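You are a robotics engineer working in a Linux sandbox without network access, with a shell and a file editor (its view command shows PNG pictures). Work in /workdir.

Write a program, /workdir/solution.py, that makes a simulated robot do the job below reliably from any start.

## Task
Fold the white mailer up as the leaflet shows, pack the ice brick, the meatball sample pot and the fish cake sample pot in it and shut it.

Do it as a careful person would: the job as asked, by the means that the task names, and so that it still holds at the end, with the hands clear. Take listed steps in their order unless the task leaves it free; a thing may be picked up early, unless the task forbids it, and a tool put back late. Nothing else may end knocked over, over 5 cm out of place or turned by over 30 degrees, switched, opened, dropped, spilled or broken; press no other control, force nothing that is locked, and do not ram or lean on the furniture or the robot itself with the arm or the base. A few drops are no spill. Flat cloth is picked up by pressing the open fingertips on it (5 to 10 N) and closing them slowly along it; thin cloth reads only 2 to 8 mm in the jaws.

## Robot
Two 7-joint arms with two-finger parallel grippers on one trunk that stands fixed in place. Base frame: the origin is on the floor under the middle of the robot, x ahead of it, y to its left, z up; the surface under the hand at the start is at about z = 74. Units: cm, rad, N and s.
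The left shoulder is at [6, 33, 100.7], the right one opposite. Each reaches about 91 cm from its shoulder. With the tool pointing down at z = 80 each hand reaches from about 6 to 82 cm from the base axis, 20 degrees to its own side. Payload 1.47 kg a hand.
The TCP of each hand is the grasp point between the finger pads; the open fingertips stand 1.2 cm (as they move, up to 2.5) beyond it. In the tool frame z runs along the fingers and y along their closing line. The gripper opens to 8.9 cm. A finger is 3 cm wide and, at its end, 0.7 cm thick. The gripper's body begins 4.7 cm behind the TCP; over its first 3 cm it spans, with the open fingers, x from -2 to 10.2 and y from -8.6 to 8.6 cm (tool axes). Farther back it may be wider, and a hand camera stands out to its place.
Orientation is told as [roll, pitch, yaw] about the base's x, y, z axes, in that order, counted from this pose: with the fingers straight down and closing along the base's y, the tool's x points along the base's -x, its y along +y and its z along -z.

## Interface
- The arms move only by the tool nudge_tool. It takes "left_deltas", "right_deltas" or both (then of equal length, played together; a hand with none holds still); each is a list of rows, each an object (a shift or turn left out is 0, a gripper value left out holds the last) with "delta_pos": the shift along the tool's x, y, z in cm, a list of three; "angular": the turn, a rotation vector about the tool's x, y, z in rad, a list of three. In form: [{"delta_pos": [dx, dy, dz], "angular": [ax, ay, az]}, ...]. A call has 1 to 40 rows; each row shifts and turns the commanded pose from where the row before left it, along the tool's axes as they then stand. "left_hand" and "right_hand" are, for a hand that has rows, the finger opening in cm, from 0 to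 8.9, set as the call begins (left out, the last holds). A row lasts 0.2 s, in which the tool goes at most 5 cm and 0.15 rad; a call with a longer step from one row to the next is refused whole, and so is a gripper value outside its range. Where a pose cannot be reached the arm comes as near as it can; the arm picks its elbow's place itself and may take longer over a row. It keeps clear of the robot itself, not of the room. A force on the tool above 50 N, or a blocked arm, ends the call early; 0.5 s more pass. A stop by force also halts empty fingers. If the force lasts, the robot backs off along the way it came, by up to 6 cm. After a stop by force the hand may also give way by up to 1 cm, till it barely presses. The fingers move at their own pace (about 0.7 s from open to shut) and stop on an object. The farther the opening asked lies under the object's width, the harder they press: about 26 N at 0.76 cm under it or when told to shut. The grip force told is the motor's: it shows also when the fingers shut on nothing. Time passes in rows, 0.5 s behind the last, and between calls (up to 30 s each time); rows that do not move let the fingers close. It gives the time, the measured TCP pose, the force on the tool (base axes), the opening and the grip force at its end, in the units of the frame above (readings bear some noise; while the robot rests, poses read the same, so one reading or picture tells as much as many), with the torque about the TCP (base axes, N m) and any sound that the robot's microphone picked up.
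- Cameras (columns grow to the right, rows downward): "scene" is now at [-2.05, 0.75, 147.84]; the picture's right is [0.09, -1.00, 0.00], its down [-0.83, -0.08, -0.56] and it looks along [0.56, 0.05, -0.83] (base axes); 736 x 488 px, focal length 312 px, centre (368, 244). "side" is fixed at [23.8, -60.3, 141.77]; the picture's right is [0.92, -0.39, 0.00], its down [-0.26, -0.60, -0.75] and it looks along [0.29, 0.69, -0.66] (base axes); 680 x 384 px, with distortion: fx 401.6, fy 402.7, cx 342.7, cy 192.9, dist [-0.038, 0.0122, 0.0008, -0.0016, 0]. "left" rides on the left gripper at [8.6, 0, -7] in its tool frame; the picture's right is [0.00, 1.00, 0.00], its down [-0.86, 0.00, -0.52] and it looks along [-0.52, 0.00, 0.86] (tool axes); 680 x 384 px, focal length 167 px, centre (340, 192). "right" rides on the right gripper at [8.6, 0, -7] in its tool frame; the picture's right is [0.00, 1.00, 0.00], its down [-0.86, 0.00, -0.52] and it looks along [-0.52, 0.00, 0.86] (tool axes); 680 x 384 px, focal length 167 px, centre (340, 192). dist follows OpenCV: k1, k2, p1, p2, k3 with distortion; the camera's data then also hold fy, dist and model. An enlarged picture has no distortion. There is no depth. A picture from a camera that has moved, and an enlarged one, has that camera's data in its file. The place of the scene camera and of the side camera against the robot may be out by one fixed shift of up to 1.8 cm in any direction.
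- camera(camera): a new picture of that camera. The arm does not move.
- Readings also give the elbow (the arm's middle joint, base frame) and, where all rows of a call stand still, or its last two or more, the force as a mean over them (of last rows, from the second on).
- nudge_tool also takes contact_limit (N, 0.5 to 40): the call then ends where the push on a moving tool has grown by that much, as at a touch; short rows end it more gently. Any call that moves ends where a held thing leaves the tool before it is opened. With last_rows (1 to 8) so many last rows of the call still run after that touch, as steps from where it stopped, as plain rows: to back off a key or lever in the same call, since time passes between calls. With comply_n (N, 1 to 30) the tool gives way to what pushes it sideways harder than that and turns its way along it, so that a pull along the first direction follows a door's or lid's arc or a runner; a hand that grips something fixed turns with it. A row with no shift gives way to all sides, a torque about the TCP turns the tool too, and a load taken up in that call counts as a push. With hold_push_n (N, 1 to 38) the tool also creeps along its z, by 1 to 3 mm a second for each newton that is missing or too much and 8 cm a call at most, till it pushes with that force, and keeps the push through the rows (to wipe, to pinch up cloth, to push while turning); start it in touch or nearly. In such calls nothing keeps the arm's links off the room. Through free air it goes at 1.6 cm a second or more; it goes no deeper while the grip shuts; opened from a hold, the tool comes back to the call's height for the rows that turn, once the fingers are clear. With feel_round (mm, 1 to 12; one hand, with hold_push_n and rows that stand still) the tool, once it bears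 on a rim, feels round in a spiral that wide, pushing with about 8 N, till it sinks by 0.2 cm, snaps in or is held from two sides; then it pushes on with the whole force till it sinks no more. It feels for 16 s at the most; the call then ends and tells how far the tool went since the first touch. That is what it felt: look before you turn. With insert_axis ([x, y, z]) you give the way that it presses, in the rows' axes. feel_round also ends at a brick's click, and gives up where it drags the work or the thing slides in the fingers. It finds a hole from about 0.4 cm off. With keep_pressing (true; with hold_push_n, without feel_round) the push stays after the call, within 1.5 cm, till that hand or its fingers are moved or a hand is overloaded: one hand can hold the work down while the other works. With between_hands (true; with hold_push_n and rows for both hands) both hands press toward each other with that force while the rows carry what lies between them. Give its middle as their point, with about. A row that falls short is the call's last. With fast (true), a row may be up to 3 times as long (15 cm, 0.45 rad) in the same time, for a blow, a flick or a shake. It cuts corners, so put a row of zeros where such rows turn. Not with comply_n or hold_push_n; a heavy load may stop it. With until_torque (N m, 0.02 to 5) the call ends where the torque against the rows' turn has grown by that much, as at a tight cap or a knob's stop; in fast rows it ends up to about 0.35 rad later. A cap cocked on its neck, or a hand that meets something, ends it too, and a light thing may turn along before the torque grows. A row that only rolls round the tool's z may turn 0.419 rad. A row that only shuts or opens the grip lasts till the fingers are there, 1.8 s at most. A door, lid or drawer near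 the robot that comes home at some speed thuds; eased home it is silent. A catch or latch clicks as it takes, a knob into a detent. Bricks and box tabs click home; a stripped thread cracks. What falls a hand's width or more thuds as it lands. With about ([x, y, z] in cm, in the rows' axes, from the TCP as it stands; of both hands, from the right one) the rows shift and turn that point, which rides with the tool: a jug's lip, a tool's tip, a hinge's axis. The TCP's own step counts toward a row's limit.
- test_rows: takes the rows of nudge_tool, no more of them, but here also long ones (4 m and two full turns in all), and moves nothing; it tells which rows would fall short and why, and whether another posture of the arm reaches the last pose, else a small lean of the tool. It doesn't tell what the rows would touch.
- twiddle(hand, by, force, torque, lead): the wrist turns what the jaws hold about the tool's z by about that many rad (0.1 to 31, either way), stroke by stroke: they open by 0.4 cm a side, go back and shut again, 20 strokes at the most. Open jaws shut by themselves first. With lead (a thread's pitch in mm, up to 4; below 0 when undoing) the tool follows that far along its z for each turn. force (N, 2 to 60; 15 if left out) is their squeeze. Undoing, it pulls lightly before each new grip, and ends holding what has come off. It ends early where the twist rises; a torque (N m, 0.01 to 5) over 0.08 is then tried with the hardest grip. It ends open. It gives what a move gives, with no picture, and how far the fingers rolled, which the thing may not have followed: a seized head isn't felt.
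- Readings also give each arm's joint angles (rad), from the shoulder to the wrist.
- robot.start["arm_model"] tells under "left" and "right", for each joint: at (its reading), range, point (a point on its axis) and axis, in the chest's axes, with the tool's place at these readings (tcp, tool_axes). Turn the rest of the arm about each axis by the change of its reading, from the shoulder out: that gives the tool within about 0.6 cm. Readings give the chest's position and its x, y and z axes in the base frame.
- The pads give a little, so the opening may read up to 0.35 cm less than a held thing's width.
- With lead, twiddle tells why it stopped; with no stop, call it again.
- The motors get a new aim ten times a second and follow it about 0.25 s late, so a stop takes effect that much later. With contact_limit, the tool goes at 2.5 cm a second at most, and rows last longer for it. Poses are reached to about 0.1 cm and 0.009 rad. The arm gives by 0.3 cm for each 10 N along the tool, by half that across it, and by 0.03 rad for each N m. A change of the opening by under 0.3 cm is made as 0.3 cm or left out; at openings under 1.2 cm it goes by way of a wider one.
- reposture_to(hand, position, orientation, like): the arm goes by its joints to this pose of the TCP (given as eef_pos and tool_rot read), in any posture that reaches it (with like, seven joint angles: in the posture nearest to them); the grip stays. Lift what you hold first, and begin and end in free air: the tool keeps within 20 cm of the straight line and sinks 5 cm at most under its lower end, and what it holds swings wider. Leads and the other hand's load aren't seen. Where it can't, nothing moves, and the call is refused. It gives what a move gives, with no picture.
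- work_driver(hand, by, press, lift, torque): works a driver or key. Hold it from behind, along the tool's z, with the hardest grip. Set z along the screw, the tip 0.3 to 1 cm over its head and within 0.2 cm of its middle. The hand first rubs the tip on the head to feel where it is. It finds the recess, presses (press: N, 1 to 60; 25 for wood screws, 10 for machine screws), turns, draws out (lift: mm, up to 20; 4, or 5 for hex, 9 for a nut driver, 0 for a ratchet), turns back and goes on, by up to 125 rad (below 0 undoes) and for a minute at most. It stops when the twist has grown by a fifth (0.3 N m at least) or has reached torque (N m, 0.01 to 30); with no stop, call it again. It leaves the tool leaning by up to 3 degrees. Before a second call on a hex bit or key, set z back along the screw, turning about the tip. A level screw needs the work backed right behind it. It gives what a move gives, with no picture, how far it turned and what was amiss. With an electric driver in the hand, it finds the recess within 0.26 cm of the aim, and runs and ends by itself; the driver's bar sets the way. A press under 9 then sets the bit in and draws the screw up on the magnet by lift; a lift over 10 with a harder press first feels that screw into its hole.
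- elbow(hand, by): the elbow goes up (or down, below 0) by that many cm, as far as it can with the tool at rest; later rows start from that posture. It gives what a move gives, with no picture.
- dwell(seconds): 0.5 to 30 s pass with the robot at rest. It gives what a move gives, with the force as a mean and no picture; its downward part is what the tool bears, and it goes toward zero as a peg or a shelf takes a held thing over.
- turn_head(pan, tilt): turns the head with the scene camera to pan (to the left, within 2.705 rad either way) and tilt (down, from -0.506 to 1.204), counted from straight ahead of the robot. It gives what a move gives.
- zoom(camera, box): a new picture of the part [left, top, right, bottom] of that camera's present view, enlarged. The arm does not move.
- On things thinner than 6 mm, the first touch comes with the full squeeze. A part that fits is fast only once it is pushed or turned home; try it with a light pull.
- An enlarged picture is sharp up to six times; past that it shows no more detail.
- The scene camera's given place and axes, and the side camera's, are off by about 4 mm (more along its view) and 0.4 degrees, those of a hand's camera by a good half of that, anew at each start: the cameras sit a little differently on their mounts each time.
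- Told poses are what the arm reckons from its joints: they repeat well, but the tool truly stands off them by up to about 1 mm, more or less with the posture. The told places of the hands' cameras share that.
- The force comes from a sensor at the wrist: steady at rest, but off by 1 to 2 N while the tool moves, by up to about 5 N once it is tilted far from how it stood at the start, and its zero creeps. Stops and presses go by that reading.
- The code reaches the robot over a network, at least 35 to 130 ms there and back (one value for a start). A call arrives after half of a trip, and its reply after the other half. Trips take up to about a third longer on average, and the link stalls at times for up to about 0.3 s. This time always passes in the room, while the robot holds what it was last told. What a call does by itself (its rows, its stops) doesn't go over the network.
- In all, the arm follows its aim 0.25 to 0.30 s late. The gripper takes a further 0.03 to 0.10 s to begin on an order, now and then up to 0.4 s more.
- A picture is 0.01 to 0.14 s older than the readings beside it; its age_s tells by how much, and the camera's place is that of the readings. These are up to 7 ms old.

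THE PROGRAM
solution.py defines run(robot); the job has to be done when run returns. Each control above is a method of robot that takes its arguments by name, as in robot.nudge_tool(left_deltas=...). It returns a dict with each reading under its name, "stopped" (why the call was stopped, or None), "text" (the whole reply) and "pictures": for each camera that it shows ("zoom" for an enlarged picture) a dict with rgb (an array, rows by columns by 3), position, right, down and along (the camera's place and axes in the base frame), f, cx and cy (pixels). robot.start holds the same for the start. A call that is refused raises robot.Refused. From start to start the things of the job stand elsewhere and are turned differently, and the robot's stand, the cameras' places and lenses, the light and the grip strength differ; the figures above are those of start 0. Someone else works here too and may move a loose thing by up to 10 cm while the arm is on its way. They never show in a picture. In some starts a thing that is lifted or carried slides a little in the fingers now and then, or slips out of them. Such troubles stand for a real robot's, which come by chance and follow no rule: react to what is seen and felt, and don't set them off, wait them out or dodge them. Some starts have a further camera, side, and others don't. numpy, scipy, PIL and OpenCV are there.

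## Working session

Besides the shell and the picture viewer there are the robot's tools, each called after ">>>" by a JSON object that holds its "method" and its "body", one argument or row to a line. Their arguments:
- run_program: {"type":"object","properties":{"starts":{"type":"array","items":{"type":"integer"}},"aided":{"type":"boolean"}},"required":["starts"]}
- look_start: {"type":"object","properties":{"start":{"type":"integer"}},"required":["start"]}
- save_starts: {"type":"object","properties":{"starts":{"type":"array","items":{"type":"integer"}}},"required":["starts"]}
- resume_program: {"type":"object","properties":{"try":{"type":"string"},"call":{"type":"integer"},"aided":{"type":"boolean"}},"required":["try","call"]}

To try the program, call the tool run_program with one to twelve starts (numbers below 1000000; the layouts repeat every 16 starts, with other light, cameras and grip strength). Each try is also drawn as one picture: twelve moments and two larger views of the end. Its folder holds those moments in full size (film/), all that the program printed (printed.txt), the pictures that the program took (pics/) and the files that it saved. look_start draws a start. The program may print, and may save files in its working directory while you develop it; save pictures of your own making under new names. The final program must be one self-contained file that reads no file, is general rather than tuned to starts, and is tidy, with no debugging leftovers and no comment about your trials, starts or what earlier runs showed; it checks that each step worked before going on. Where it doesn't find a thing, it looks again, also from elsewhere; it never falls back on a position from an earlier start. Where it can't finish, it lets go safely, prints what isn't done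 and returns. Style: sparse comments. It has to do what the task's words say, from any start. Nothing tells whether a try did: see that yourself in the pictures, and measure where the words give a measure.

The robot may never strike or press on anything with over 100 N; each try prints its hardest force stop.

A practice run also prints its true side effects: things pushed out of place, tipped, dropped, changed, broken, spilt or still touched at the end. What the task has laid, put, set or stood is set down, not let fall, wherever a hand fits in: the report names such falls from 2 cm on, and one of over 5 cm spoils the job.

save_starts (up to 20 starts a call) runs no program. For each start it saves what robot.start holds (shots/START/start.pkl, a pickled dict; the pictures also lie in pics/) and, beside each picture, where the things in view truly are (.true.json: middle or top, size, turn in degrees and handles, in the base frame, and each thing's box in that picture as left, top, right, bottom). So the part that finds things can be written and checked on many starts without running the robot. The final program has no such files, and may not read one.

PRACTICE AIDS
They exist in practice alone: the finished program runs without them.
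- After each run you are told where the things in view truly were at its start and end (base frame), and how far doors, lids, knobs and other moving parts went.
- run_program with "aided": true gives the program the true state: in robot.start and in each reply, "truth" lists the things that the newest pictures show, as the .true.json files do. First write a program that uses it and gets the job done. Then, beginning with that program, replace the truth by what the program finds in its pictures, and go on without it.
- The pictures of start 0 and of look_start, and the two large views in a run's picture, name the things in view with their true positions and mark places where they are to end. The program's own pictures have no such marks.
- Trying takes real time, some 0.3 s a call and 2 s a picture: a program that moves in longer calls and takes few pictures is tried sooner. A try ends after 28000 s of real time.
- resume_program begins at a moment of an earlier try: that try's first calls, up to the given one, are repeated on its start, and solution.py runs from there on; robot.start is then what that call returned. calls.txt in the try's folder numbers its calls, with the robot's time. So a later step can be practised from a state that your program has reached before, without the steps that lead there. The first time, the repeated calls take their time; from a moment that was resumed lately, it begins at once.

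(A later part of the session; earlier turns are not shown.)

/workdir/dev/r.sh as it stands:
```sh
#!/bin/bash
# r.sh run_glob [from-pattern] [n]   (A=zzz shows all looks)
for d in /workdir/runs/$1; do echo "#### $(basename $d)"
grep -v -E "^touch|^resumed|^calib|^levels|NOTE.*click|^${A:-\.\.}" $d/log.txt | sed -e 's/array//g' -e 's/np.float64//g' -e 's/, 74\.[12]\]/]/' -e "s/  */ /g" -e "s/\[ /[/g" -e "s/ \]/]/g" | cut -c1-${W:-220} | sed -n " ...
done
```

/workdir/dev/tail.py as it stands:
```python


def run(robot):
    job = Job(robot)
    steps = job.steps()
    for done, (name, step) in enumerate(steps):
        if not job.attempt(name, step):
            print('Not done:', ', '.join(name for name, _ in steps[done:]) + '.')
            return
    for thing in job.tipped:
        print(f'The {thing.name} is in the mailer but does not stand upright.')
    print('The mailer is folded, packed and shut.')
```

View /tmp/a.png

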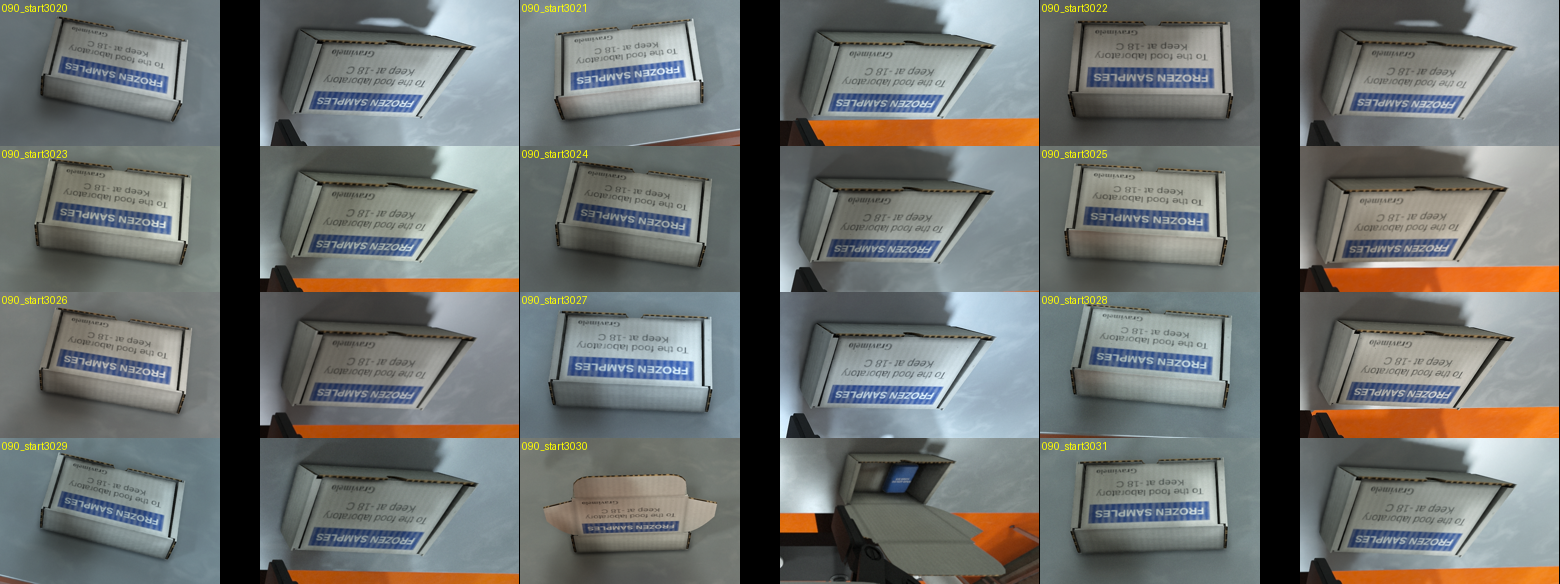

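>>> {"method": "run_program", "body": {
  "starts": [3030,3031],
  "aided": true
}}

```text
start 3030: the program ran to its end; ended at 887 s after 496 calls; force stops 0; side effects: none; picture: runs/091_start3030/film.png
truly, at the start (base frame, cm): white mailer middle [51.9, 0.0, 74.1], turned 31.0 degrees; ice brick middle [56.1, -29.4, 75.0], turned -104.0 degrees; white mailer inside top [51.7, 0.3, 74.3], turned 31.0 degrees; meatball sample pot middle [57.2, 32.9, 75.1], turned 94.0 degrees; fish cake sample pot middle [60.9, 25.2, 75.1], turned 167.0 degrees; white mailer tuck flap middle [40.1, 19.4, 74.1], turned to -0.0 degrees (shut 90.0, open 0.0); white mailer lid middle [43.9, 13.2, 74.1], turned to -0.0 degrees (shut 90.0, open 0.0); white mailer right lid wing middle [52.5, 18.5, 74.1], turned to 0.0 degrees (shut 90.0, open 0.0); white mailer left front ear middle [46.3, -12.4, 74.1], turned to -0.0 degrees (shut 90.0, open 0.0); white mailer left lid wing middle [35.2, 7.9, 74.1], turned to 0.0 degrees (shut 90.0, open 0.0); white mailer left wall top middle [39.1, -7.8, 74.1], turned to -0.0 degrees (shut 90.0, open 0.0); white mailer left inner wall middle [36.7, -9.4, 74.1], turned to -0.0 degrees (shut 90.0, open 0.0); white mailer left outer wall middle [41.7, -6.3, 74.1], turned to -0.0 degrees (shut 90.0, open 0.0); white mailer back wall middle [47.8, 6.6, 74.1], turned to -0.0 degrees (shut 90.0, open 0.0); white mailer right back ear middle [57.5, 12.4, 74.1], turned to 0.0 degrees (shut 90.0, open 0.0); white mailer front wall middle [56.0, -6.7, 74.1], turned to 0.0 degrees (shut 90.0, open 0.0)
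truly, at the end (base frame, cm): white mailer middle [46.6, -0.4, 74.1], turned 90.0 degrees; ice brick middle [46.2, -4.7, 75.3], turned -88.0 degrees; white mailer inside top [46.2, -0.4, 74.3], turned 90.0 degrees; meatball sample pot middle [44.0, 1.3, 75.4], turned 154.0 degrees; fish cake sample pot middle [48.0, 3.6, 75.4], turned 168.0 degrees; white mailer left wall top middle [46.5, -9.4, 79.5], turned to 88.5 degrees (shut 90.0, open 0.0); white mailer right wall top middle [46.7, 8.7, 79.5], turned to 88.7 degrees (shut 90.0, open 0.0); white mailer left back ear middle [43.7, -9.4, 76.6], turned to 89.4 degrees (shut 90.0, open 0.0); white mailer left outer wall middle [46.5, -9.7, 76.8], turned to 89.5 degrees (shut 90.0, open 0.0); white mailer right back ear middle [43.8, 8.7, 76.6], turned to 89.4 degrees (shut 90.0, open 0.0); white mailer left inner wall middle [46.5, -9.0, 76.9], turned to 90.8 degrees (shut 90.0, open 0.0); white mailer right outer wall middle [46.7, 9.0, 76.8], turned to 89.5 degrees (shut 90.0, open 0.0); white mailer left lid wing middle [46.5, -8.5, 77.3], turned to 92.8 degrees (shut 90.0, open 0.0); white mailer right inner wall middle [46.7, 8.3, 76.9], turned to 90.6 degrees (shut 90.0, open 0.0); white mailer left front ear middle [49.5, -9.4, 76.7], turned to 89.4 degrees (shut 90.0, open 0.0); white mailer right lid wing middle [46.6, 7.8, 77.3], turned to 91.5 degrees (shut 90.0, open 0.0)
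truly, parts that move: white mailer tuck flap turns from 90 (shut) to 0 (open) degrees: -0 at the start, -0 to 124.6 on the way, 88.3 at the end; white mailer lid turns from 90 (shut) to 0 (open) degrees: -0 at the start, -0.8 to 91.2 on the way, 91.2 at the end; white mailer right lid wing turns from 90 (shut) to 0 (open) degrees: 0 at the start, 0 to 154.1 on the way, 91.5 at the end; white mailer left front ear turns from 90 (shut) to 0 (open) degrees: -0 at the start, -0 to 157.4 on the way, 89.4 at the end; white mailer left lid wing turns from 90 (shut) to 0 (open) degrees: 0 at the start, -0.4 to 156.3 on the way, 92.8 at the end; white mailer left wall top turns from 90 (shut) to 0 (open) degrees: -0 at the start, -0 to 99.1 on the way, 88.5 at the end; white mailer left inner wall turns from 90 (shut) to 0 (open) degrees: -0 at the start, -0 to 107.5 on the way, 90.8 at the end; white mailer left outer wall turns from 90 (shut) to 0 (open) degrees: -0 at the start, -0 to 90.6 on the way, 89.5 at the end

start 3031: the program ran to its end; ended at 920 s after 535 calls; force stops 0; side effects: none; picture: runs/091_start3031/film.png
truly, at the start (base frame, cm): white mailer middle [55.6, 3.2, 74.1], turned -132.0 degrees; ice brick middle [56.5, -18.6, 75.0], turned 49.0 degrees; white mailer inside top [55.9, 2.9, 74.3], turned -132.0 degrees; meatball sample pot middle [38.1, 22.9, 75.1], turned -151.0 degrees; fish cake sample pot middle [46.5, 21.5, 75.1], turned -110.0 degrees; white mailer right inner wall middle [43.6, -10.1, 74.1], turned to 0.0 degrees (shut 90.0, open 0.0); white mailer right wall top middle [45.5, -7.9, 74.1], turned to -0.0 degrees (shut 90.0, open 0.0); white mailer right outer wall middle [47.6, -5.7, 74.1],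 turned to -0.0 degrees (shut 90.0, open 0.0); white mailer right back ear middle [53.8, -10.3, 74.1], turned to 0.0 degrees (shut 90.0, open 0.0); white mailer left front ear middle [57.4, 16.7, 74.1], turned to -0.0 degrees (shut 90.0, open 0.0); white mailer front wall middle [49.8, 8.4, 74.1], turned to 0.0 degrees (shut 90.0, open 0.0); white mailer right front ear middle [42.4, 0.0, 74.1], turned to -0.0 degrees (shut 90.0, open 0.0); white mailer right lid wing middle [60.3, -14.7, 74.1], turned to 0.0 degrees (shut 90.0, open 0.0); white mailer left outer wall middle [63.6, 12.1, 74.1], turned to -0.0 degrees (shut 90.0, open 0.0); white mailer left wall top middle [65.6, 14.3, 74.1], turned to -0.0 degrees (shut 90.0, open 0.0); white mailer back wall middle [61.4, -2.0, 74.1], turned to -0.0 degrees (shut 90.0, open 0.0)
truly, at the end (base frame, cm): white mailer middle [47.0, -0.1, 74.1], turned 85.0 degrees; ice brick middle [46.3, -4.6, 75.3], turned 85.0 degrees; white mailer inside top [46.6, 0.0, 74.3], turned 85.0 degrees; meatball sample pot middle [44.4, 2.1, 75.4], turned -155.0 degrees; fish cake sample pot middle [48.6, 4.0, 75.4], turned -115.0 degrees; white mailer left wall top middle [46.2, -9.0, 79.5], turned to 87.4 degrees (shut 90.0, open 0.0); white mailer right wall top middle [47.7, 8.9, 79.5], turned to 88.2 degrees (shut 90.0, open 0.0); white mailer right back ear middle [44.8, 9.2, 76.6], turned to 89.4 degrees (shut 90.0, open 0.0); white mailer left outer wall middle [46.2, -9.4, 76.8], turned to 89.5 degrees (shut 90.0, open 0.0); white mailer left back ear middle [43.4, -8.8, 76.6], turned to 89.4 degrees (shut 90.0, open 0.0); white mailer right outer wall middle [47.7, 9.3, 76.8], turned to 89.5 degrees (shut 90.0, open 0.0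); white mailer left inner wall middle [46.3, -8.7, 76.9], turned to 91.8 degrees (shut 90.0, open 0.0); white mailer left lid wing middle [46.3, -8.1, 77.3], turned to 94.9 degrees (shut 90.0, open 0.0); white mailer right inner wall middle [47.6, 8.6, 76.9], turned to 91.0 degrees (shut 90.0, open 0.0); white mailer right lid wing middle [47.6, 8.1, 77.3], turned to 90.9 degrees (shut 90.0, open 0.0); white mailer left front ear middle [49.2, -9.3, 76.7], turned to 89.4 degrees (shut 90.0, open 0.0)
truly, parts that move: white mailer right inner wall turns from 90 (shut) to 0 (open) degrees: 0 at the start, 0 to 109.3 on the way, 91 at the end; white mailer right wall top turns from 90 (shut) to 0 (open) degrees: -0 at the start, -0 to 99.3 on the way, 88.2 at the end; white mailer right outer wall turns from 90 (shut) to 0 (open) degrees: -0 at the start, -0 to 90.5 on the way, 89.5 at the end; white mailer right back ear turns from 90 (shut) to 0 (open) degrees: 0 at the start, -23.2 to 159.8 on the way, 89.4 at the end; white mailer left front ear turns from 90 (shut) to 0 (open) degrees: -0 at the start, -0.1 to 154 on the way, 89.4 at the end; white mailer front wall turns from 90 (shut) to 0 (open) degrees: 0 at the start, 0 to 128.3 on the way, 89 at the end; white mailer right front ear turns from 90 (shut) to 0 (open) degrees: -0 at the start, -0 to 153.9 on the way, 89.4 at the end; white mailer right lid wing turns from 90 (shut) to 0 (open) degrees: 0 at the start, 0 to 153.1 on the way, 90.9 at the end
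```

```bash
cd /workdir && dev/r.sh '091*' | tail -60; cat dev/final.sh
```

```text
#### 091_start3030
== things:0 
edge 34.0
== make_room:8 
park ice brick [64. -23. 74.]
park meatball sample pot [64. 40. 74.]
park fish cake sample pot [53. 44. 74.]
== blank_out:50 back_wall:103 front_wall:131 mailer:156 left_ears:165 right_ears:194 right_wall:223 
!! 285 look [46.05 0.08] 90.9 q=0.58 err [0.05 0.08] -0.1 BW=88(88?)[13/52] FW=92(90?)[60/128] LOW=87(90)[40/51] LIW=80(91)[9/22] 
== left_wall:285 
!! 341 look [46.18 -0.13] 91.1 q=0.59 err [0.08 -0.13] 0.1 BW=88(89?)[39/52] FW=91(91?)[67/128] ROW=87(90)[36/45] RIW=83(90)[14/22] 
== ice_brick:341 
packed [-4.13 0.79]
== sample_pot:365 
373 SING left 0.2 [0.01 1. -0.14 0.37 -0.11 2.09 -0.65]
packed [1.6 2.6]
== sample_pot:391 
packed [3.91 -1.22]
== lid_flaps:416 
436 SING left 9.1 [0.29 0.56 -0.61 2.46 1.41 1.92 -3.]
437 SING left 9.0 [0.37 0.51 -0.53 2.51 1.53 1.83 -2.98]
!! 458 look [46.07 -0.33] 91.7 q=0.63 err [-0.13 0.07] 0.7 LLW=88(93)[23/34] 
== lid:461 
DONE 886.7
#### 091_start3031
== things:0 
edge 34.0
== make_room:8 
park ice brick [65. -27. 74.]
park meatball sample pot [40. 44. 74.]
park fish cake sample pot [64. 31. 74.]
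== blank_out:64 back_wall:121 
!! 140 look [44.06 -0.2] 183.5 q=0.85 err [0.06 -0.1] -0.5 BW=67(66)[2/2] lid=-1(1)[3/4] TF=5(1)[24/24] 
== front_wall:151 mailer:176 left_ears:185 
!! 201 look [45.96 -0.18] 89.7 q=0.45 err [-0.04 -0.08] -0.3 BW=72(74)[1/34] 
== right_ears:218 right_wall:248 
!! 310 look [45.87 0.04] 89.2 q=0.63 err [-0.13 -0.06] -0.8 BW=86(88?)[17/52] FW=90(90?)[83/128] LOW=88(90)[33/43] LIW=80(92)[16/22] 
== left_wall:310 ice_brick:366 
!! 392 look [46.38 -0.54] 88.0 q=0.80 err [0.28 -0.14] 0.0 
packed [-3.9 0.81]
== sample_pot:396 
packed [2.03 2.61]
== sample_pot:425 
packed [4.23 -1.08]
== lid_flaps:455 
!! 459 look [46.01 -0.18] 88.5 q=0.63 err [-0.09 -0.08] -0.5 lid=-1(1?)[5/12] TF=-0(0?)[72/96] RLW=1(0)[38/60] LLW=-4(0)[43/60] 
475 SING left 9.9 [0.14 0.55 -0.47 2.4 1.33 1.87 -2.98]
490 SING right 9.7 [0.09 0.5 -0.41 2.48 1.35 1.81 -3.]
491 SING right 9.6 [0.16 0.46 -0.33 2.53 1.48 1.74 -2.98]
== lid:500 
DONE 919.7
#!/bin/bash
cd /workdir
cat src/[a-y]_*.py dev/tail.py | grep -v -E "^\s+sh\(|^\s+print\('(touch|resumed|edge|park|levels|packed)'" > solution.py
python3 -m py_compile solution.py && wc -l solution.py
```

```bash
cd /workdir && dev/final.sh; cp solution.py dev/final_v6.py.txt; wc solution.py; grep -n "print(\|#" solution.py
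```

```text
1700 solution.py
 1700  9431 78107 solution.py
15:STIFFNESS = 22.  # of the arm, N/cm
16:TIP = 2.43      # shut fingertips beyond the TCP
57:# A pose is [x, y, z of the shut fingertips, yaw, lean about x, lean about y].
226:            # Card that was touched by both fingers counts as held: go on from where the call ended.
417:        # Card is brighter than its own cut edge, and from the head flat card is brighter than the table.
681:    # The arm gives outward under load, so the push is aimed toward the shoulder.
757:    # The blank lags behind the fingers, so they turn farther than it has to.
1035:# Where each thing is lowered and where it is then slid to (u, v), the hand's lean, and its grip ahead of the middle.
1188:    # The holder's fingertip overhangs the wall and would catch the lid.
1362:                print(f'The {thing.name} slipped out of the fingers.')
1686:                print(f'Trying to {name}: {trouble}.')
1696:            print('Not done:', ', '.join(name for name, _ in steps[done:]) + '.')
1699:        print(f'The {thing.name} is in the mailer but does not stand upright.')
1700:    print('The mailer is folded, packed and shut.')
```

```bash
cd /workdir && sed -n 1,560p solution.py
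```

```text
"""Folds a roll-end mailer, packs it and shuts it. Units: cm, N, degrees unless named otherwise."""
import contextlib
import copy
import re
from functools import partial

import numpy as np
import cv2
from scipy import ndimage, optimize, spatial
from scipy.spatial.transform import Rotation

UP = np.array([0., 0., 1.])
AHEAD = np.array([1., 0., 0.])
DOWN = np.diag([-1., 1., -1.])
STIFFNESS = 22.  # of the arm, N/cm
TIP = 2.43      # shut fingertips beyond the TCP
CARD = 0.28


class Trouble(Exception):
    pass


class Slipped(Trouble):
    pass


def sin(a):
    return np.sin(np.radians(a))


def cos(a):
    return np.cos(np.radians(a))


def wrap(a, low=-180):
    return (a - low) % 360 + low


def heading(d):
    return np.degrees(np.arctan2(d[1], d[0]))


def unit(v):
    return np.asarray(v, float) / np.linalg.norm(v)


def turn(vector):
    return Rotation.from_rotvec(vector, degrees=True).as_matrix()


def reach(width):
    """How far the fingertips stand beyond the TCP at this opening."""
    return np.sqrt(5.5 ** 2 - (width / 2 - 0.9) ** 2) - 2.99


# A pose is [x, y, z of the shut fingertips, yaw, lean about x, lean about y].
def axes(pose):
    return turn([pose[4], pose[5], 0]) @ turn([0, 0, pose[3]]) @ DOWN


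def as_pose(point, rot, at, near_yaw):
    axis = np.cross(rot[:, 2], UP)
    lean = axis / max(np.linalg.norm(axis), 1e-9) * np.degrees(np.arccos(np.clip(-rot[2, 2], -1, 1)))
    yaw = wrap(heading(-(turn(-lean) @ rot)[:, 0]), near_yaw - 180)
    return np.r_[point - rot @ np.subtract(at, (0, 0, TIP)), yaw, lean[:2]]


def tcp(pose):
    return pose[:3] - TIP * axes(pose)[:, 2]


def shifted(pose, by):
    return pose + np.r_[by, 0, 0, 0]


class Frame:
    """Mailer axes: u along the long walls, v toward the lid, w up from the table."""

    def __init__(self, x, y, z, yaw):
        self.origin = np.array([x, y, z], float)
        self.yaw = yaw
        self.axes = turn([0, 0, yaw])
        self.u, self.v = self.axes[:, 0], self.axes[:, 1]

    def __call__(self, u, v, w=0.):
        return self.origin + self.axes @ [u, v, w]

    def local(self, point):
        return (np.asarray(point) - self.origin) @ self.axes


class Hand:
    def __init__(self, arms, name, side):
        self.arms, self.name, self.side = arms, name, side
        self.shoulder = np.array([6, 33 * side, 100.7])
        self.goal = self.rest = np.array([0, 0, 0, 150. * side, 0, 0])
        self.zero = np.zeros(3)

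    def read(self, what):
        return np.array(self.arms.last[f'{self.name}_{what}'])

    @property
    def load(self):
        return self.read('contact_force') - self.zero

    def tare(self):
        self.zero = self.read('contact_force')

    @property
    def width(self):
        return float(self.read('width'))

    def measured(self):
        rot = Rotation.from_euler('xyz', self.read('tool_rot')).as_matrix() @ DOWN
        return as_pose(self.read('eef_pos'), rot, (0, 0, 0), self.goal[3])

    def pose(self, point, camera, lean=(0, 0, 0), at=(0, 0, TIP), roll=0):
        """The pose that puts the tool's point `at` on `point`, with the hand camera on the side
        `camera`, the wrist leaning toward `lean` by that vector's length, and a roll about the tool's x."""
        yaw = self.side * wrap(self.side * (heading(camera) - 180), -30)
        rot = axes(np.r_[0, 0, 0, yaw, np.cross(UP, lean)[:2]]) @ turn([roll, 0, 0])
        return as_pose(point, rot, at, yaw)

    def stretch(self, pose):
        """How far the wrist is from the shoulder in this pose; the straight arm spans 65 cm."""
        along = axes(pose)[:, 2]
        arm = tcp(pose) - 24.7 * along - self.shoulder
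        return np.hypot(arm @ along, np.linalg.norm(np.cross(arm, along)) - 7.6)

    def press(self, way, newtons, travel):
        """Creeps along `way` till it pushes with that force. Returns False if nothing is met."""
        gone, tries = 0., 0
        while gone < travel:
            missing = newtons + self.load @ way
            if abs(missing) < 0.6 + 0.08 * newtons or tries == 4:
                return True
            touching = missing < newtons - 1.2
            step = np.clip(missing / STIFFNESS, -0.5, 0.6) * (0.7 if tries else 1) + 0.1 * (not touching)
            self.by(way * step, step=0.3, settle=2)
            gone, tries = gone + step, tries + touching
        return False

    def go(self, *poses, **options):
        return self.arms.move({self: poses}, **options)

    def by(self, *shifts, **options):
        return self.go(*[shifted(self.goal, s) for s in np.cumsum(shifts, axis=0)], **options)

    def home(self):
        """Goes by the joints to an upright posture beside the work, with the wrist in mid range."""
        self.goal = np.array([38, 38 * self.side, self.arms.table + 28, 150 * self.side, 0, 0], float)
        self.arms.call('reposture_to', hand=self.name, position=tcp(self.goal).tolist(),
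                       orientation=[0, 0, float(np.radians(self.goal[3]))], like=[-0.15, -0.35, 0, 2.1, 0, 1.4, -0.6])

    def back_off(self):
        """Lets go of any card, draws back along the fingers and rises."""
        self.goal = self.measured()
        if self.goal[2] < self.arms.table + 22:
            if CARD / 2 < self.width < 1.2:
                self.grip(2)
            self.by(axes(self.goal)[:, 2] * -7, step=1.5)
            self.by(UP * max(self.arms.table + 22 - self.goal[2], 0), step=3)

    def grip(self, width, rows=4):
        return self.go(self.goal, width=width, settle=rows - 1)

    def pinch(self):
        self.grip(0)
        if self.width < CARD / 2:
            raise Trouble('there is no card between the fingers')


class Arms:
    def __init__(self, robot):
        self.robot = robot
        self.last = dict(robot.start)
        self.table = 74.
        self.clicks = 0
        self.left, self.right = Hand(self, 'left', 1), Hand(self, 'right', -1)
        self.hands = (self.left, self.right)
        for hand in self.hands:
            hand.goal = hand.measured()

    def on(self, side):
        return self.left if side > 0 else self.right

    def note(self, reply):
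        self.last.update(reply)
        self.clicks += bool(re.search(r'heard.*click', reply['text']))
        return reply

    def call(self, control, **arguments):
        try:
            return self.note(getattr(self.robot, control)(**arguments))
        except self.robot.Refused as refusal:
            raise Trouble(f'{control} was refused: {refusal}')

    def dwell(self, seconds):
        self.call('dwell', seconds=seconds)

    def move(self, paths, step=4.5, width=None, settle=0, carrying=False, **options):
        """Plays the hands' paths together, in rows of at most `step`. Returns False at a touch that was watched for."""
        poses = interpolate(paths, step, settle)
        while len(next(iter(poses.values()))):
            call = {f'{hand.name}_deltas': rows([hand.goal] + path[:40]) for hand, path in poses.items()}
            if width is not None:
                call.update({f'{hand.name}_hand': float(width) for hand in paths})
                width = None
            reply = self.call('nudge_tool', **call, **options)
            why = reply['stopped'] or next((line for line in reply['text'].split('\n') if 'as far as' in line), None)
            if not why:
                for hand, path in poses.items():
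                    hand.goal = hand.measured() if 'hold_push_n' in options else path[:40][-1]
                poses = {hand: path[40:] for hand, path in poses.items()}
                continue
            goals = {hand: hand.goal for hand in self.hands}
            for hand in self.hands:
                hand.goal = hand.measured()
            if 'contact_limit' in options and 'left the tool' not in why and 'as far as' not in why:
                return False
            if 'left the tool' not in why:
                raise Trouble(f'a move ended early: {why}')
            if carrying:
                raise Slipped(why)
            # Card that was touched by both fingers counts as held: go on from where the call ended.
            done = max(int(re.search(r'row (\d+)', why).group(1)) - 1, 0)
            poses = interpolate({hand: poses[hand][done:] if hand in poses else [goals[hand]] for hand in self.hands}, 4.5, 0)
        return True


def interpolate(paths, step, settle):
    poses = {hand: [hand.goal] for hand in paths}
    for i in range(max(map(len, paths.values()))):
        legs = {hand: (poses[hand][-1], path[min(i, len(path) - 1)]) for hand, path in paths.items()}
        count = 1
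        for a, b in legs.values():
            swing = np.linalg.norm(b[4:] - a[4:])
            count = max(count, (np.linalg.norm(b[:3] - a[:3]) + 0.043 * swing) / step,
                        (abs(b[3] - a[3]) + swing) / min(8.3, 2 + 4 * step))
        count = int(np.ceil(count - 1e-6))
        for hand, (a, b) in legs.items():
            poses[hand] += [a + (b - a) * k / count for k in range(1, count + 1)]
    return {hand: path[1:] + path[-1:] * settle for hand, path in poses.items()}


def rows(poses):
    return [{'delta_pos': ((tcp(b) - tcp(a)) @ axes(a)).tolist(),
             'angular': Rotation.from_matrix(axes(a).T @ axes(b)).as_rotvec().tolist()}
            for a, b in zip(poses, poses[1:])]


def mirrored(half):
    return half + [(-u, v) for u, v in reversed(half)]


def blank_panels():
    """Each panel of the flat blank: its parent, the way it points, its crease's distance and its outline."""
    panels = {
        'floor': (None, (0, 0), 0, mirrored([(9.33, -5.15), (9.33, 5.15)])),
        'front': ('floor', (0, -1), 5.15, mirrored([(1.1, -10.44), (9.1, -10.44), (9.1, -5.15)])),
        'back': ('floor', (0, 1), 5.15, mirrored([(9.1, 5.15), (9.1, 10.45)])),
        'lid': ('back', (0, 1), 10.45, mirrored([(8.3, 10.45), (8.3, 20.41)])),
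        'tuck': ('lid', (0, 1), 20.41, mirrored([(7.75, 20.41), (7.75, 22.7), (7.57, 23.6), (7.08, 24.35), (6.33, 24.85), (5.45, 25.02)]))}
    ear = [(9, 5.45), (13.4, 5.45), (13.8, 5.85), (13.8, 8.68), (11.3, 10.1), (9, 10.22)]
    sided = {
        'front ear': ('front', 9, [(u, -v) for u, v in ear]),
        'back ear': ('back', 9, ear),
        'wing': ('lid', 8.17, [(8.17, 10.65), (9.2, 10.95), (10.4, 11.8), (11.5, 13.1), (12.6, 14.9), (12.6, 18.15), (8.17, 19.65)]),
        'outer': ('floor', 9.33, [(9.33, -5.27), (14.64, -5.27), (14.64, 5.27), (9.33, 5.27)]),
        'top': ('outer', 14.64, [(14.64, -4.87), (15.32, -4.85), (15.32, 4.85), (14.64, 4.87)]),
        'inner': ('top', 15.32, [(15.32, -4.85), (20.47, -4.58), (20.47, 4.58), (15.32, 4.85)])}
    for s in (1, -1):
        for name, (parent, crease, outline) in sided.items():
            panels[name, s] = (parent if parent in panels else (parent, s), (s, 0), crease, [(s * u, v) for u, v in outline])
    return panels


PANELS = blank_panels()


class Mailer:
    """Where the mailer stands and how far each of its creases is folded."""

    def __init__(self, frame, angles=None):
        self.frame = frame
        self.angles = dict(angles or dict.fromkeys(PANELS, 0.))

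    def placements(self):
        """For each panel, the turn and shift that take its flat (u, v, 0) to its mid-plane in the base frame."""
        placed = {None: (self.frame.axes, self.frame(0, 0, CARD / 2))}
        for name, (parent, way, crease, _) in PANELS.items():
            rot, shift = placed[parent]
            fold = turn(np.array([way[1], -way[0], 0.]) * self.angles[name])
            pivot = np.array([*way, 0.]) * crease
            placed[name] = rot @ fold, shift + rot @ (pivot - fold @ pivot)
        del placed[None]
        return placed

    def corners(self):
        return np.vstack([np.array(PANELS[name][3]) @ rot[:, :2].T + shift for name, (rot, shift) in self.placements().items()])

    def surface(self):
        flat = grid(21, 25.2, 0.7)
        return np.vstack([flat[within(PANELS[name][3], flat[:, :2], 0.3)] @ rot.T + shift for name, (rot, shift) in self.placements().items()])


class Thing:
    def __init__(self, name, hues, width, length, height):
        self.name, self.hues, self.width, self.length, self.height = name, hues, width, length, height


BRICK = Thing('ice brick', (195, 235), 5.2, 7.5, 2.0)
MEATBALL = Thing('meatball sample pot', (140, 190), 4.6, 4.6, 2.2)
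FISH_CAKE = Thing('fish cake sample pot', (8, 45), 4.6, 4.6, 2.2)
THINGS = (BRICK, MEATBALL, FISH_CAKE)


class View:
    """A picture and its camera. `error` is the camera's true shift and turn, in its own axes."""

    def __init__(self, camera, picture, error):
        self.camera, self.error = camera, error
        self.rgb = np.ascontiguousarray(picture['rgb'], np.uint8)
        self.told = np.array(picture['position']), np.array([picture[k] for k in ('right', 'down', 'along')])
        self.f, self.centre = picture['f'], np.array([picture['cx'], picture['cy']]) - 0.5
        self.size = np.array(self.rgb.shape[1::-1])
        self.grey = cv2.GaussianBlur(self.rgb.mean(2).astype(np.float32), (0, 0), 0.9)
        self.slopes = {}

    @property
    def position(self):
        return self.told[0] + self.error[:3] @ self.told[1]

    @property
    def axes(self):
        return turn(self.error[3:]) @ self.told[1]

    def project(self, points):
        d = (points - self.position) @ self.axes.T
        return self.centre + self.f * d[..., :2] / np.maximum(d[..., 2:], 1)

    def scale(self, points):
        return self.f / np.maximum((points - self.position) @ self.axes[2], 1)

    def on_level(self, pixels, z):
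        rays = np.concatenate([(pixels - self.centre) / self.f, np.ones(pixels.shape[:-1] + (1,))], -1) @ self.axes
        return self.position + rays * (z - self.position[2]) / np.minimum(rays[..., 2:], -1e-3)

    def shows(self, pixels, margin=3):
        return np.all((pixels > margin) & (pixels < self.size - 1 - margin), -1)

    def edginess(self, pixels, normals, falling, blur):
        """From -1 to 1: how clearly an edge crosses `normals`; where `falling`, it has to go from bright to dark."""
        blur = max(round(blur), 1)
        if blur not in self.slopes:
            soft = cv2.GaussianBlur(np.log(self.grey + 20), (0, 0), blur)
            slope = np.stack(np.gradient(soft)[::-1], -1) * blur
            self.slopes[blur] = slope / (np.linalg.norm(slope, axis=-1, keepdims=True) + 0.04)
        at = np.clip(np.rint(pixels).astype(int), 0, self.size - 1)
        slope = self.slopes[blur][at[..., 1], at[..., 0]]
        fall = -(slope * normals).sum(-1)
        size = np.linalg.norm(slope, axis=-1) + 1e-6
        return np.where(falling, fall, 2 * fall ** 2 / size - size) * self.shows(pixels)


def within(outline, points, margin=0.):
    """Whether the points lie in the convex outline, grown by `margin`."""
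    corners = np.array(outline)
    return (points @ sides(corners).T - (corners * sides(corners)).sum(1)).max(-1) < margin


def sides(corners):
    along = np.roll(corners, -1, 0) - corners
    normals = along[:, ::-1] * [1, -1] / np.linalg.norm(along, axis=1, keepdims=True)
    return normals * np.sign(((corners - corners.mean(0)) * normals).sum(1, keepdims=True))


def rim_samples():
    """Points round every panel: panel, flat place, outward normal, and the panel beyond if it is a crease."""
    samples = []
    for i, (*_, outline) in enumerate(PANELS.values()):
        corners = np.array(outline)
        for a, b, normal in zip(corners, np.roll(corners, -1, 0), sides(corners)):
            count = int(np.linalg.norm(b - a) / 0.6)
            for point in a + (b - a) * (np.arange(count)[:, None] + 0.5) / max(count, 1):
                beyond = [j for j, (*_, other) in enumerate(PANELS.values()) if j != i and within(other, point + normal * 0.05)]
                if abs(point[0]) > 1.2 or point[1] > -10:
                    samples.append((i, (*point, 0), (*normal, 0), beyond[0] if beyond else -1))
    return [np.array(column) for column in zip(*samples)]


PANEL, FLAT, NORMAL, BEYOND = rim_samples()


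class Outline:
    """The edges of the mailer's faces that a view should show."""

    def __init__(self, mailer, view):
        self.view = view
        rots, shifts = map(np.array, zip(*mailer.placements().values()))
        eyes = np.einsum('pij,pi->pj', rots, view.position - shifts)
        facing = np.sign(eyes[:, 2])
        flat = FLAT + (NORMAL * (BEYOND >= 0)[:, None] + UP * facing[PANEL, None]) * CARD / 2
        points = np.einsum('nij,nj->ni', rots[PANEL], flat) + shifts[PANEL]
        seen = (BEYOND < 0) | (facing[PANEL] < 0) & (facing[BEYOND] > 0)
        seen &= (np.abs(eyes[:, 2]) > 0.12 * np.linalg.norm(eyes, axis=1))[PANEL] & view.shows(view.project(points))
        for j, (*_, outline) in enumerate(PANELS.values()):
            local = (points - shifts[j]) @ rots[j]
            part = local[:, 2:] / (local[:, 2:] - eyes[j, 2])
            seen &= ~((part[:, 0] > 0) & (part[:, 0] < 1) & (PANEL != j) & (BEYOND != j)
                      & within(outline, (local + (eyes[j] - local) * part)[:, :2], 0.15))
        self.panel, self.flat, self.points = PANEL[seen], flat[seen], points[seen]
        self.outward = np.einsum('nij,nj->ni', rots[self.panel], NORMAL[seen])
        self.along = np.cross(self.outward, rots[self.panel, :, 2])
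        self.scale = view.scale(self.points)
        # Card is brighter than its own cut edge, and from the head flat card is brighter than the table.
        rays = view.position - self.points
        cut = (self.outward * rays).sum(1) / np.linalg.norm(rays, axis=1) * CARD * self.scale
        self.falling = (BEYOND[seen] < 0) & (cut > 1) | (rots[self.panel, 2, 2] > 0.9) & (view.camera == 'scene')

    def in_picture(self, rot=np.eye(3), shift=0):
        pixels, ahead, out = (self.view.project((self.points + d * 0.1) @ rot.T + shift) for d in (0, self.along, self.outward))
        normals = (ahead - pixels)[..., ::-1] * [1, -1]
        normals *= np.sign(((out - pixels) * normals).sum(-1, keepdims=True)) / (np.linalg.norm(normals, axis=-1, keepdims=True) + 1e-9)
        return pixels, normals

    def evidence(self, blur, *placing):
        return self.view.edginess(*self.in_picture(*placing), self.falling, blur * np.median(self.scale) if len(self.scale) else 1)

    def match(self, reach):
        """Looks up to `reach` across each edge for a step in brightness."""
        pixels, self.normals = self.in_picture()
        span = np.maximum(self.scale * reach, 2.5)[:, None]
        steps = np.arange(-int(span.max(initial=0)) - 3, int(span.max(initial=0)) + 4)
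        line = pixels[:, None] + self.normals[:, None] * steps[:, None]
        profile = sum(ndimage.map_coordinates(self.view.grey, (line + self.normals[:, None, ::-1] * [k, -k]).T[::-1], order=1, mode='nearest').T
                      for k in (-1.5, 0, 1.5))
        fall = profile[:, :-2] - profile[:, 2:]
        fall = np.where(self.falling[:, None], fall, np.abs(fall))
        strength = np.minimum(fall / (np.maximum(profile[:, :-2], profile[:, 2:]) + 30), 0.2)[:, 1:-1]
        peak = (fall[:, 1:-1] >= fall[:, :-2]) & (fall[:, 1:-1] > fall[:, 2:]) & (strength > 0.035) & (np.abs(steps[2:-2]) <= span)
        best = np.argmax(peak * strength * np.exp(-(steps[2:-2] / span) ** 2), 1)
        row = np.arange(len(best))
        a, b, c = (fall[row, best + k] for k in range(3))
        self.found = peak[row, best]
        self.target = pixels + self.normals * (steps[2 + best] + 0.5 * (a - c) / np.minimum(a - 2 * b + c, -1e-6))[:, None]

    def misses(self, placements):
        rots, shifts = placements
        points = np.einsum('nij,nj->ni', rots[self.panel], self.flat) + shifts[self.panel]
        return np.where(self.found, ((self.view.project(points) - self.target) * self.normals).sum(1) / self.scale, 0)


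def fit(mailer, views, creases=(), cameras=(), reaches=(1.0, 0.5, 0.3, 0.2)):
    """Moves the model, the named creases and the named cameras till the edges meet those in the views.
    Notes for each panel how many of its edge points should be seen and how many are."""
    errors = {view.camera: view.error for view in views if view.camera in cameras}
    start = np.r_[mailer.frame.origin[:2], mailer.frame.yaw, [mailer.angles[name] for name in creases]]
    prior = np.concatenate([start] + [np.zeros(6) for _ in errors])
    spread = np.concatenate([[5, 5, 20], [20] * len(creases)]
                            + [[1] * 3 + [0.4] * 3 if camera == 'scene' else [0.25] * 6 for camera in errors])
    x = np.concatenate([start, *errors.values()])

    def put(x):
        mailer.frame = Frame(*x[:2], mailer.frame.origin[2], x[2])
        mailer.angles.update(zip(creases, x[3:]))
        for error, values in zip(errors.values(), x[len(start):].reshape(-1, 6)):
            error[:] = values
        return tuple(map(np.array, zip(*mailer.placements().values())))

    def misses(x):
        placements = put(x)
        return np.concatenate([outline.misses(placements) for outline in outlines])

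    for reach in reaches:
        outlines = [Outline(mailer, view) for view in views]
        for outline in outlines:
            outline.match(reach)
        miss = misses(x)
        slope = np.array([(misses(x + d) - miss) / 0.01 for d in np.eye(len(x)) * 0.01]).T
        change = np.zeros(len(x))
        for tolerance in np.geomspace(reach, reach / 5, 6):
            weight = 1 / (1 + ((miss + slope @ change) / tolerance) ** 2) ** 2 / 0.1 ** 2
            change = -np.linalg.solve(slope.T * weight @ slope + np.diag(spread ** -2.), slope.T * weight @ miss + (x - prior) / spread ** 2)
        x = x + change
        put(x)
    met = (np.abs(misses(x)) < 0.11) & np.concatenate([outline.found for outline in outlines])
    panel = np.concatenate([outline.panel for outline in outlines])
    mailer.support = {name: (int(met[panel == i].sum()), int((panel == i).sum())) for i, name in enumerate(PANELS)}
    return met.sum() / max(len(met), 50)


def seek(mailer, views, span, turns):
    """Searches wide views for the mailer as it is folded, within `span` of its last place and at these turns."""
    outlines, centre, shifts = [Outline(mailer, view) for view in views], mailer.frame.origin, grid(span, span, 1.5)
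    for outline in outlines:
        for name in ('points', 'along', 'outward', 'falling'):
            setattr(outline, name, getattr(outline, name)[::3])
    ranked = []
    for angle in turns:
        rot = turn([0, 0, angle])
        scores = sum(outline.evidence(0.8, rot, (centre - rot @ centre + shifts)[:, None]).sum(1) for outline in outlines)
        ranked.append((scores.max(), angle, shifts[scores.argmax()]))
    ranked.sort(key=lambda entry: -entry[0])
    places = [Mailer(Frame(*(centre + shift), mailer.frame.yaw + angle), mailer.angles) for _, angle, shift in ranked[:6]]
    mailer.frame = max(places, key=lambda place: fit(place, views, reaches=(1.5, 1, 0.6, 0.4))).frame


def find_blank(view, level):
    """The flat blank, or None; it sets the camera's error. The blank looks alike turned half round, so both ways are fitted."""
    found, trials = Mailer(Frame(52, 0, level, 0)), []
    seek(found, [view], 28, np.arange(0, 360, 5))
    for half in (0, 180):
        trial = Mailer(Frame(*found.frame.origin, found.frame.yaw + half))
        view.error[:] = 0
        fit(trial, [view], reaches=(1.5, 1, 0.6, 0.4))
        share = fit(trial, [view], cameras=[view.camera], reaches=(1.5, 1, 0.6, 0.4))
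        trials.append((share, trial, view.error.copy()))
    share, found, view.error[:] = max(trials, key=lambda entry: entry[0])
    return found if share > 0.55 else None


def grid(x, y, step):
    return np.array([(a, b, 0) for a in np.arange(-x, x + 0.01, step) for b in np.arange(-y, y + 0.01, step)])


def scan(mailer, views, crease, angles):
    """Sets one crease to the angle that the views bear out best; in doubt, it stays as expected."""
    expected = mailer.angles[crease]

    def score(angle):
        mailer.angles[crease] = angle
        return sum((Outline(mailer, view).evidence(0.2) - 0.17).sum() for view in views) - min(abs(angle - expected) / 10, 3)

    mailer.angles[crease] = max([expected, *angles], key=score)


def solid(thing):
    """Points round the coloured part of a thing that stands on the origin with its length along x."""
    corner, rings = (0.6, {0.6: 0.6, 1.4: 0.6, 1.85: 0.4, 2: 0}) if thing is BRICK else (2.3, {1.6: 2.2, 2.15: 2.2})
    ways = np.array([(cos(a), sin(a)) for a in np.arange(7.5, 360, 15)])
    core = np.sign(ways) * (np.array([thing.length, thing.width]) / 2 - corner)
    return np.array([(*point, z) for z, radius in rings.items() for point in core + ways * radius])


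def patches(view, hues, gap):
    """Outlines of the patches of these hues, with lettering up to `gap` pixels wide filled in."""
    hue, saturation, value = np.moveaxis(cv2.cvtColor(cv2.blur(view.rgb, (2, 2)).astype(np.float32) / 255, cv2.COLOR_RGB2HSV), -1, 0)
    for least, size in ((0.45, 3), (0.33, int(gap) | 1), (0.45, int(gap) | 1)):
        mask = ((hue > hues[0]) & (hue < hues[1]) & (saturation > least) & (value > 0.12)).astype(np.uint8)
        yield from cv2.findContours(cv2.morphologyEx(mask, cv2.MORPH_CLOSE, np.ones((size, size))), cv2.RETR_EXTERNAL, cv2.CHAIN_APPROX_SIMPLE)[0]


def sightings(thing, view, near, span):
    """Patches of the thing's colour and shape round `near`: how well each fits, where it stands, and its long axis."""
    ways = np.array([(cos(a), sin(a)) for a in range(0, 360, 10)]).T
    shape, level, found = solid(thing), near[2], []
    for contour in patches(view, thing.hues, 1.4 * view.f / np.linalg.norm(near - view.position)):
        hull = cv2.convexHull(contour)[:, 0] - 0.5
```

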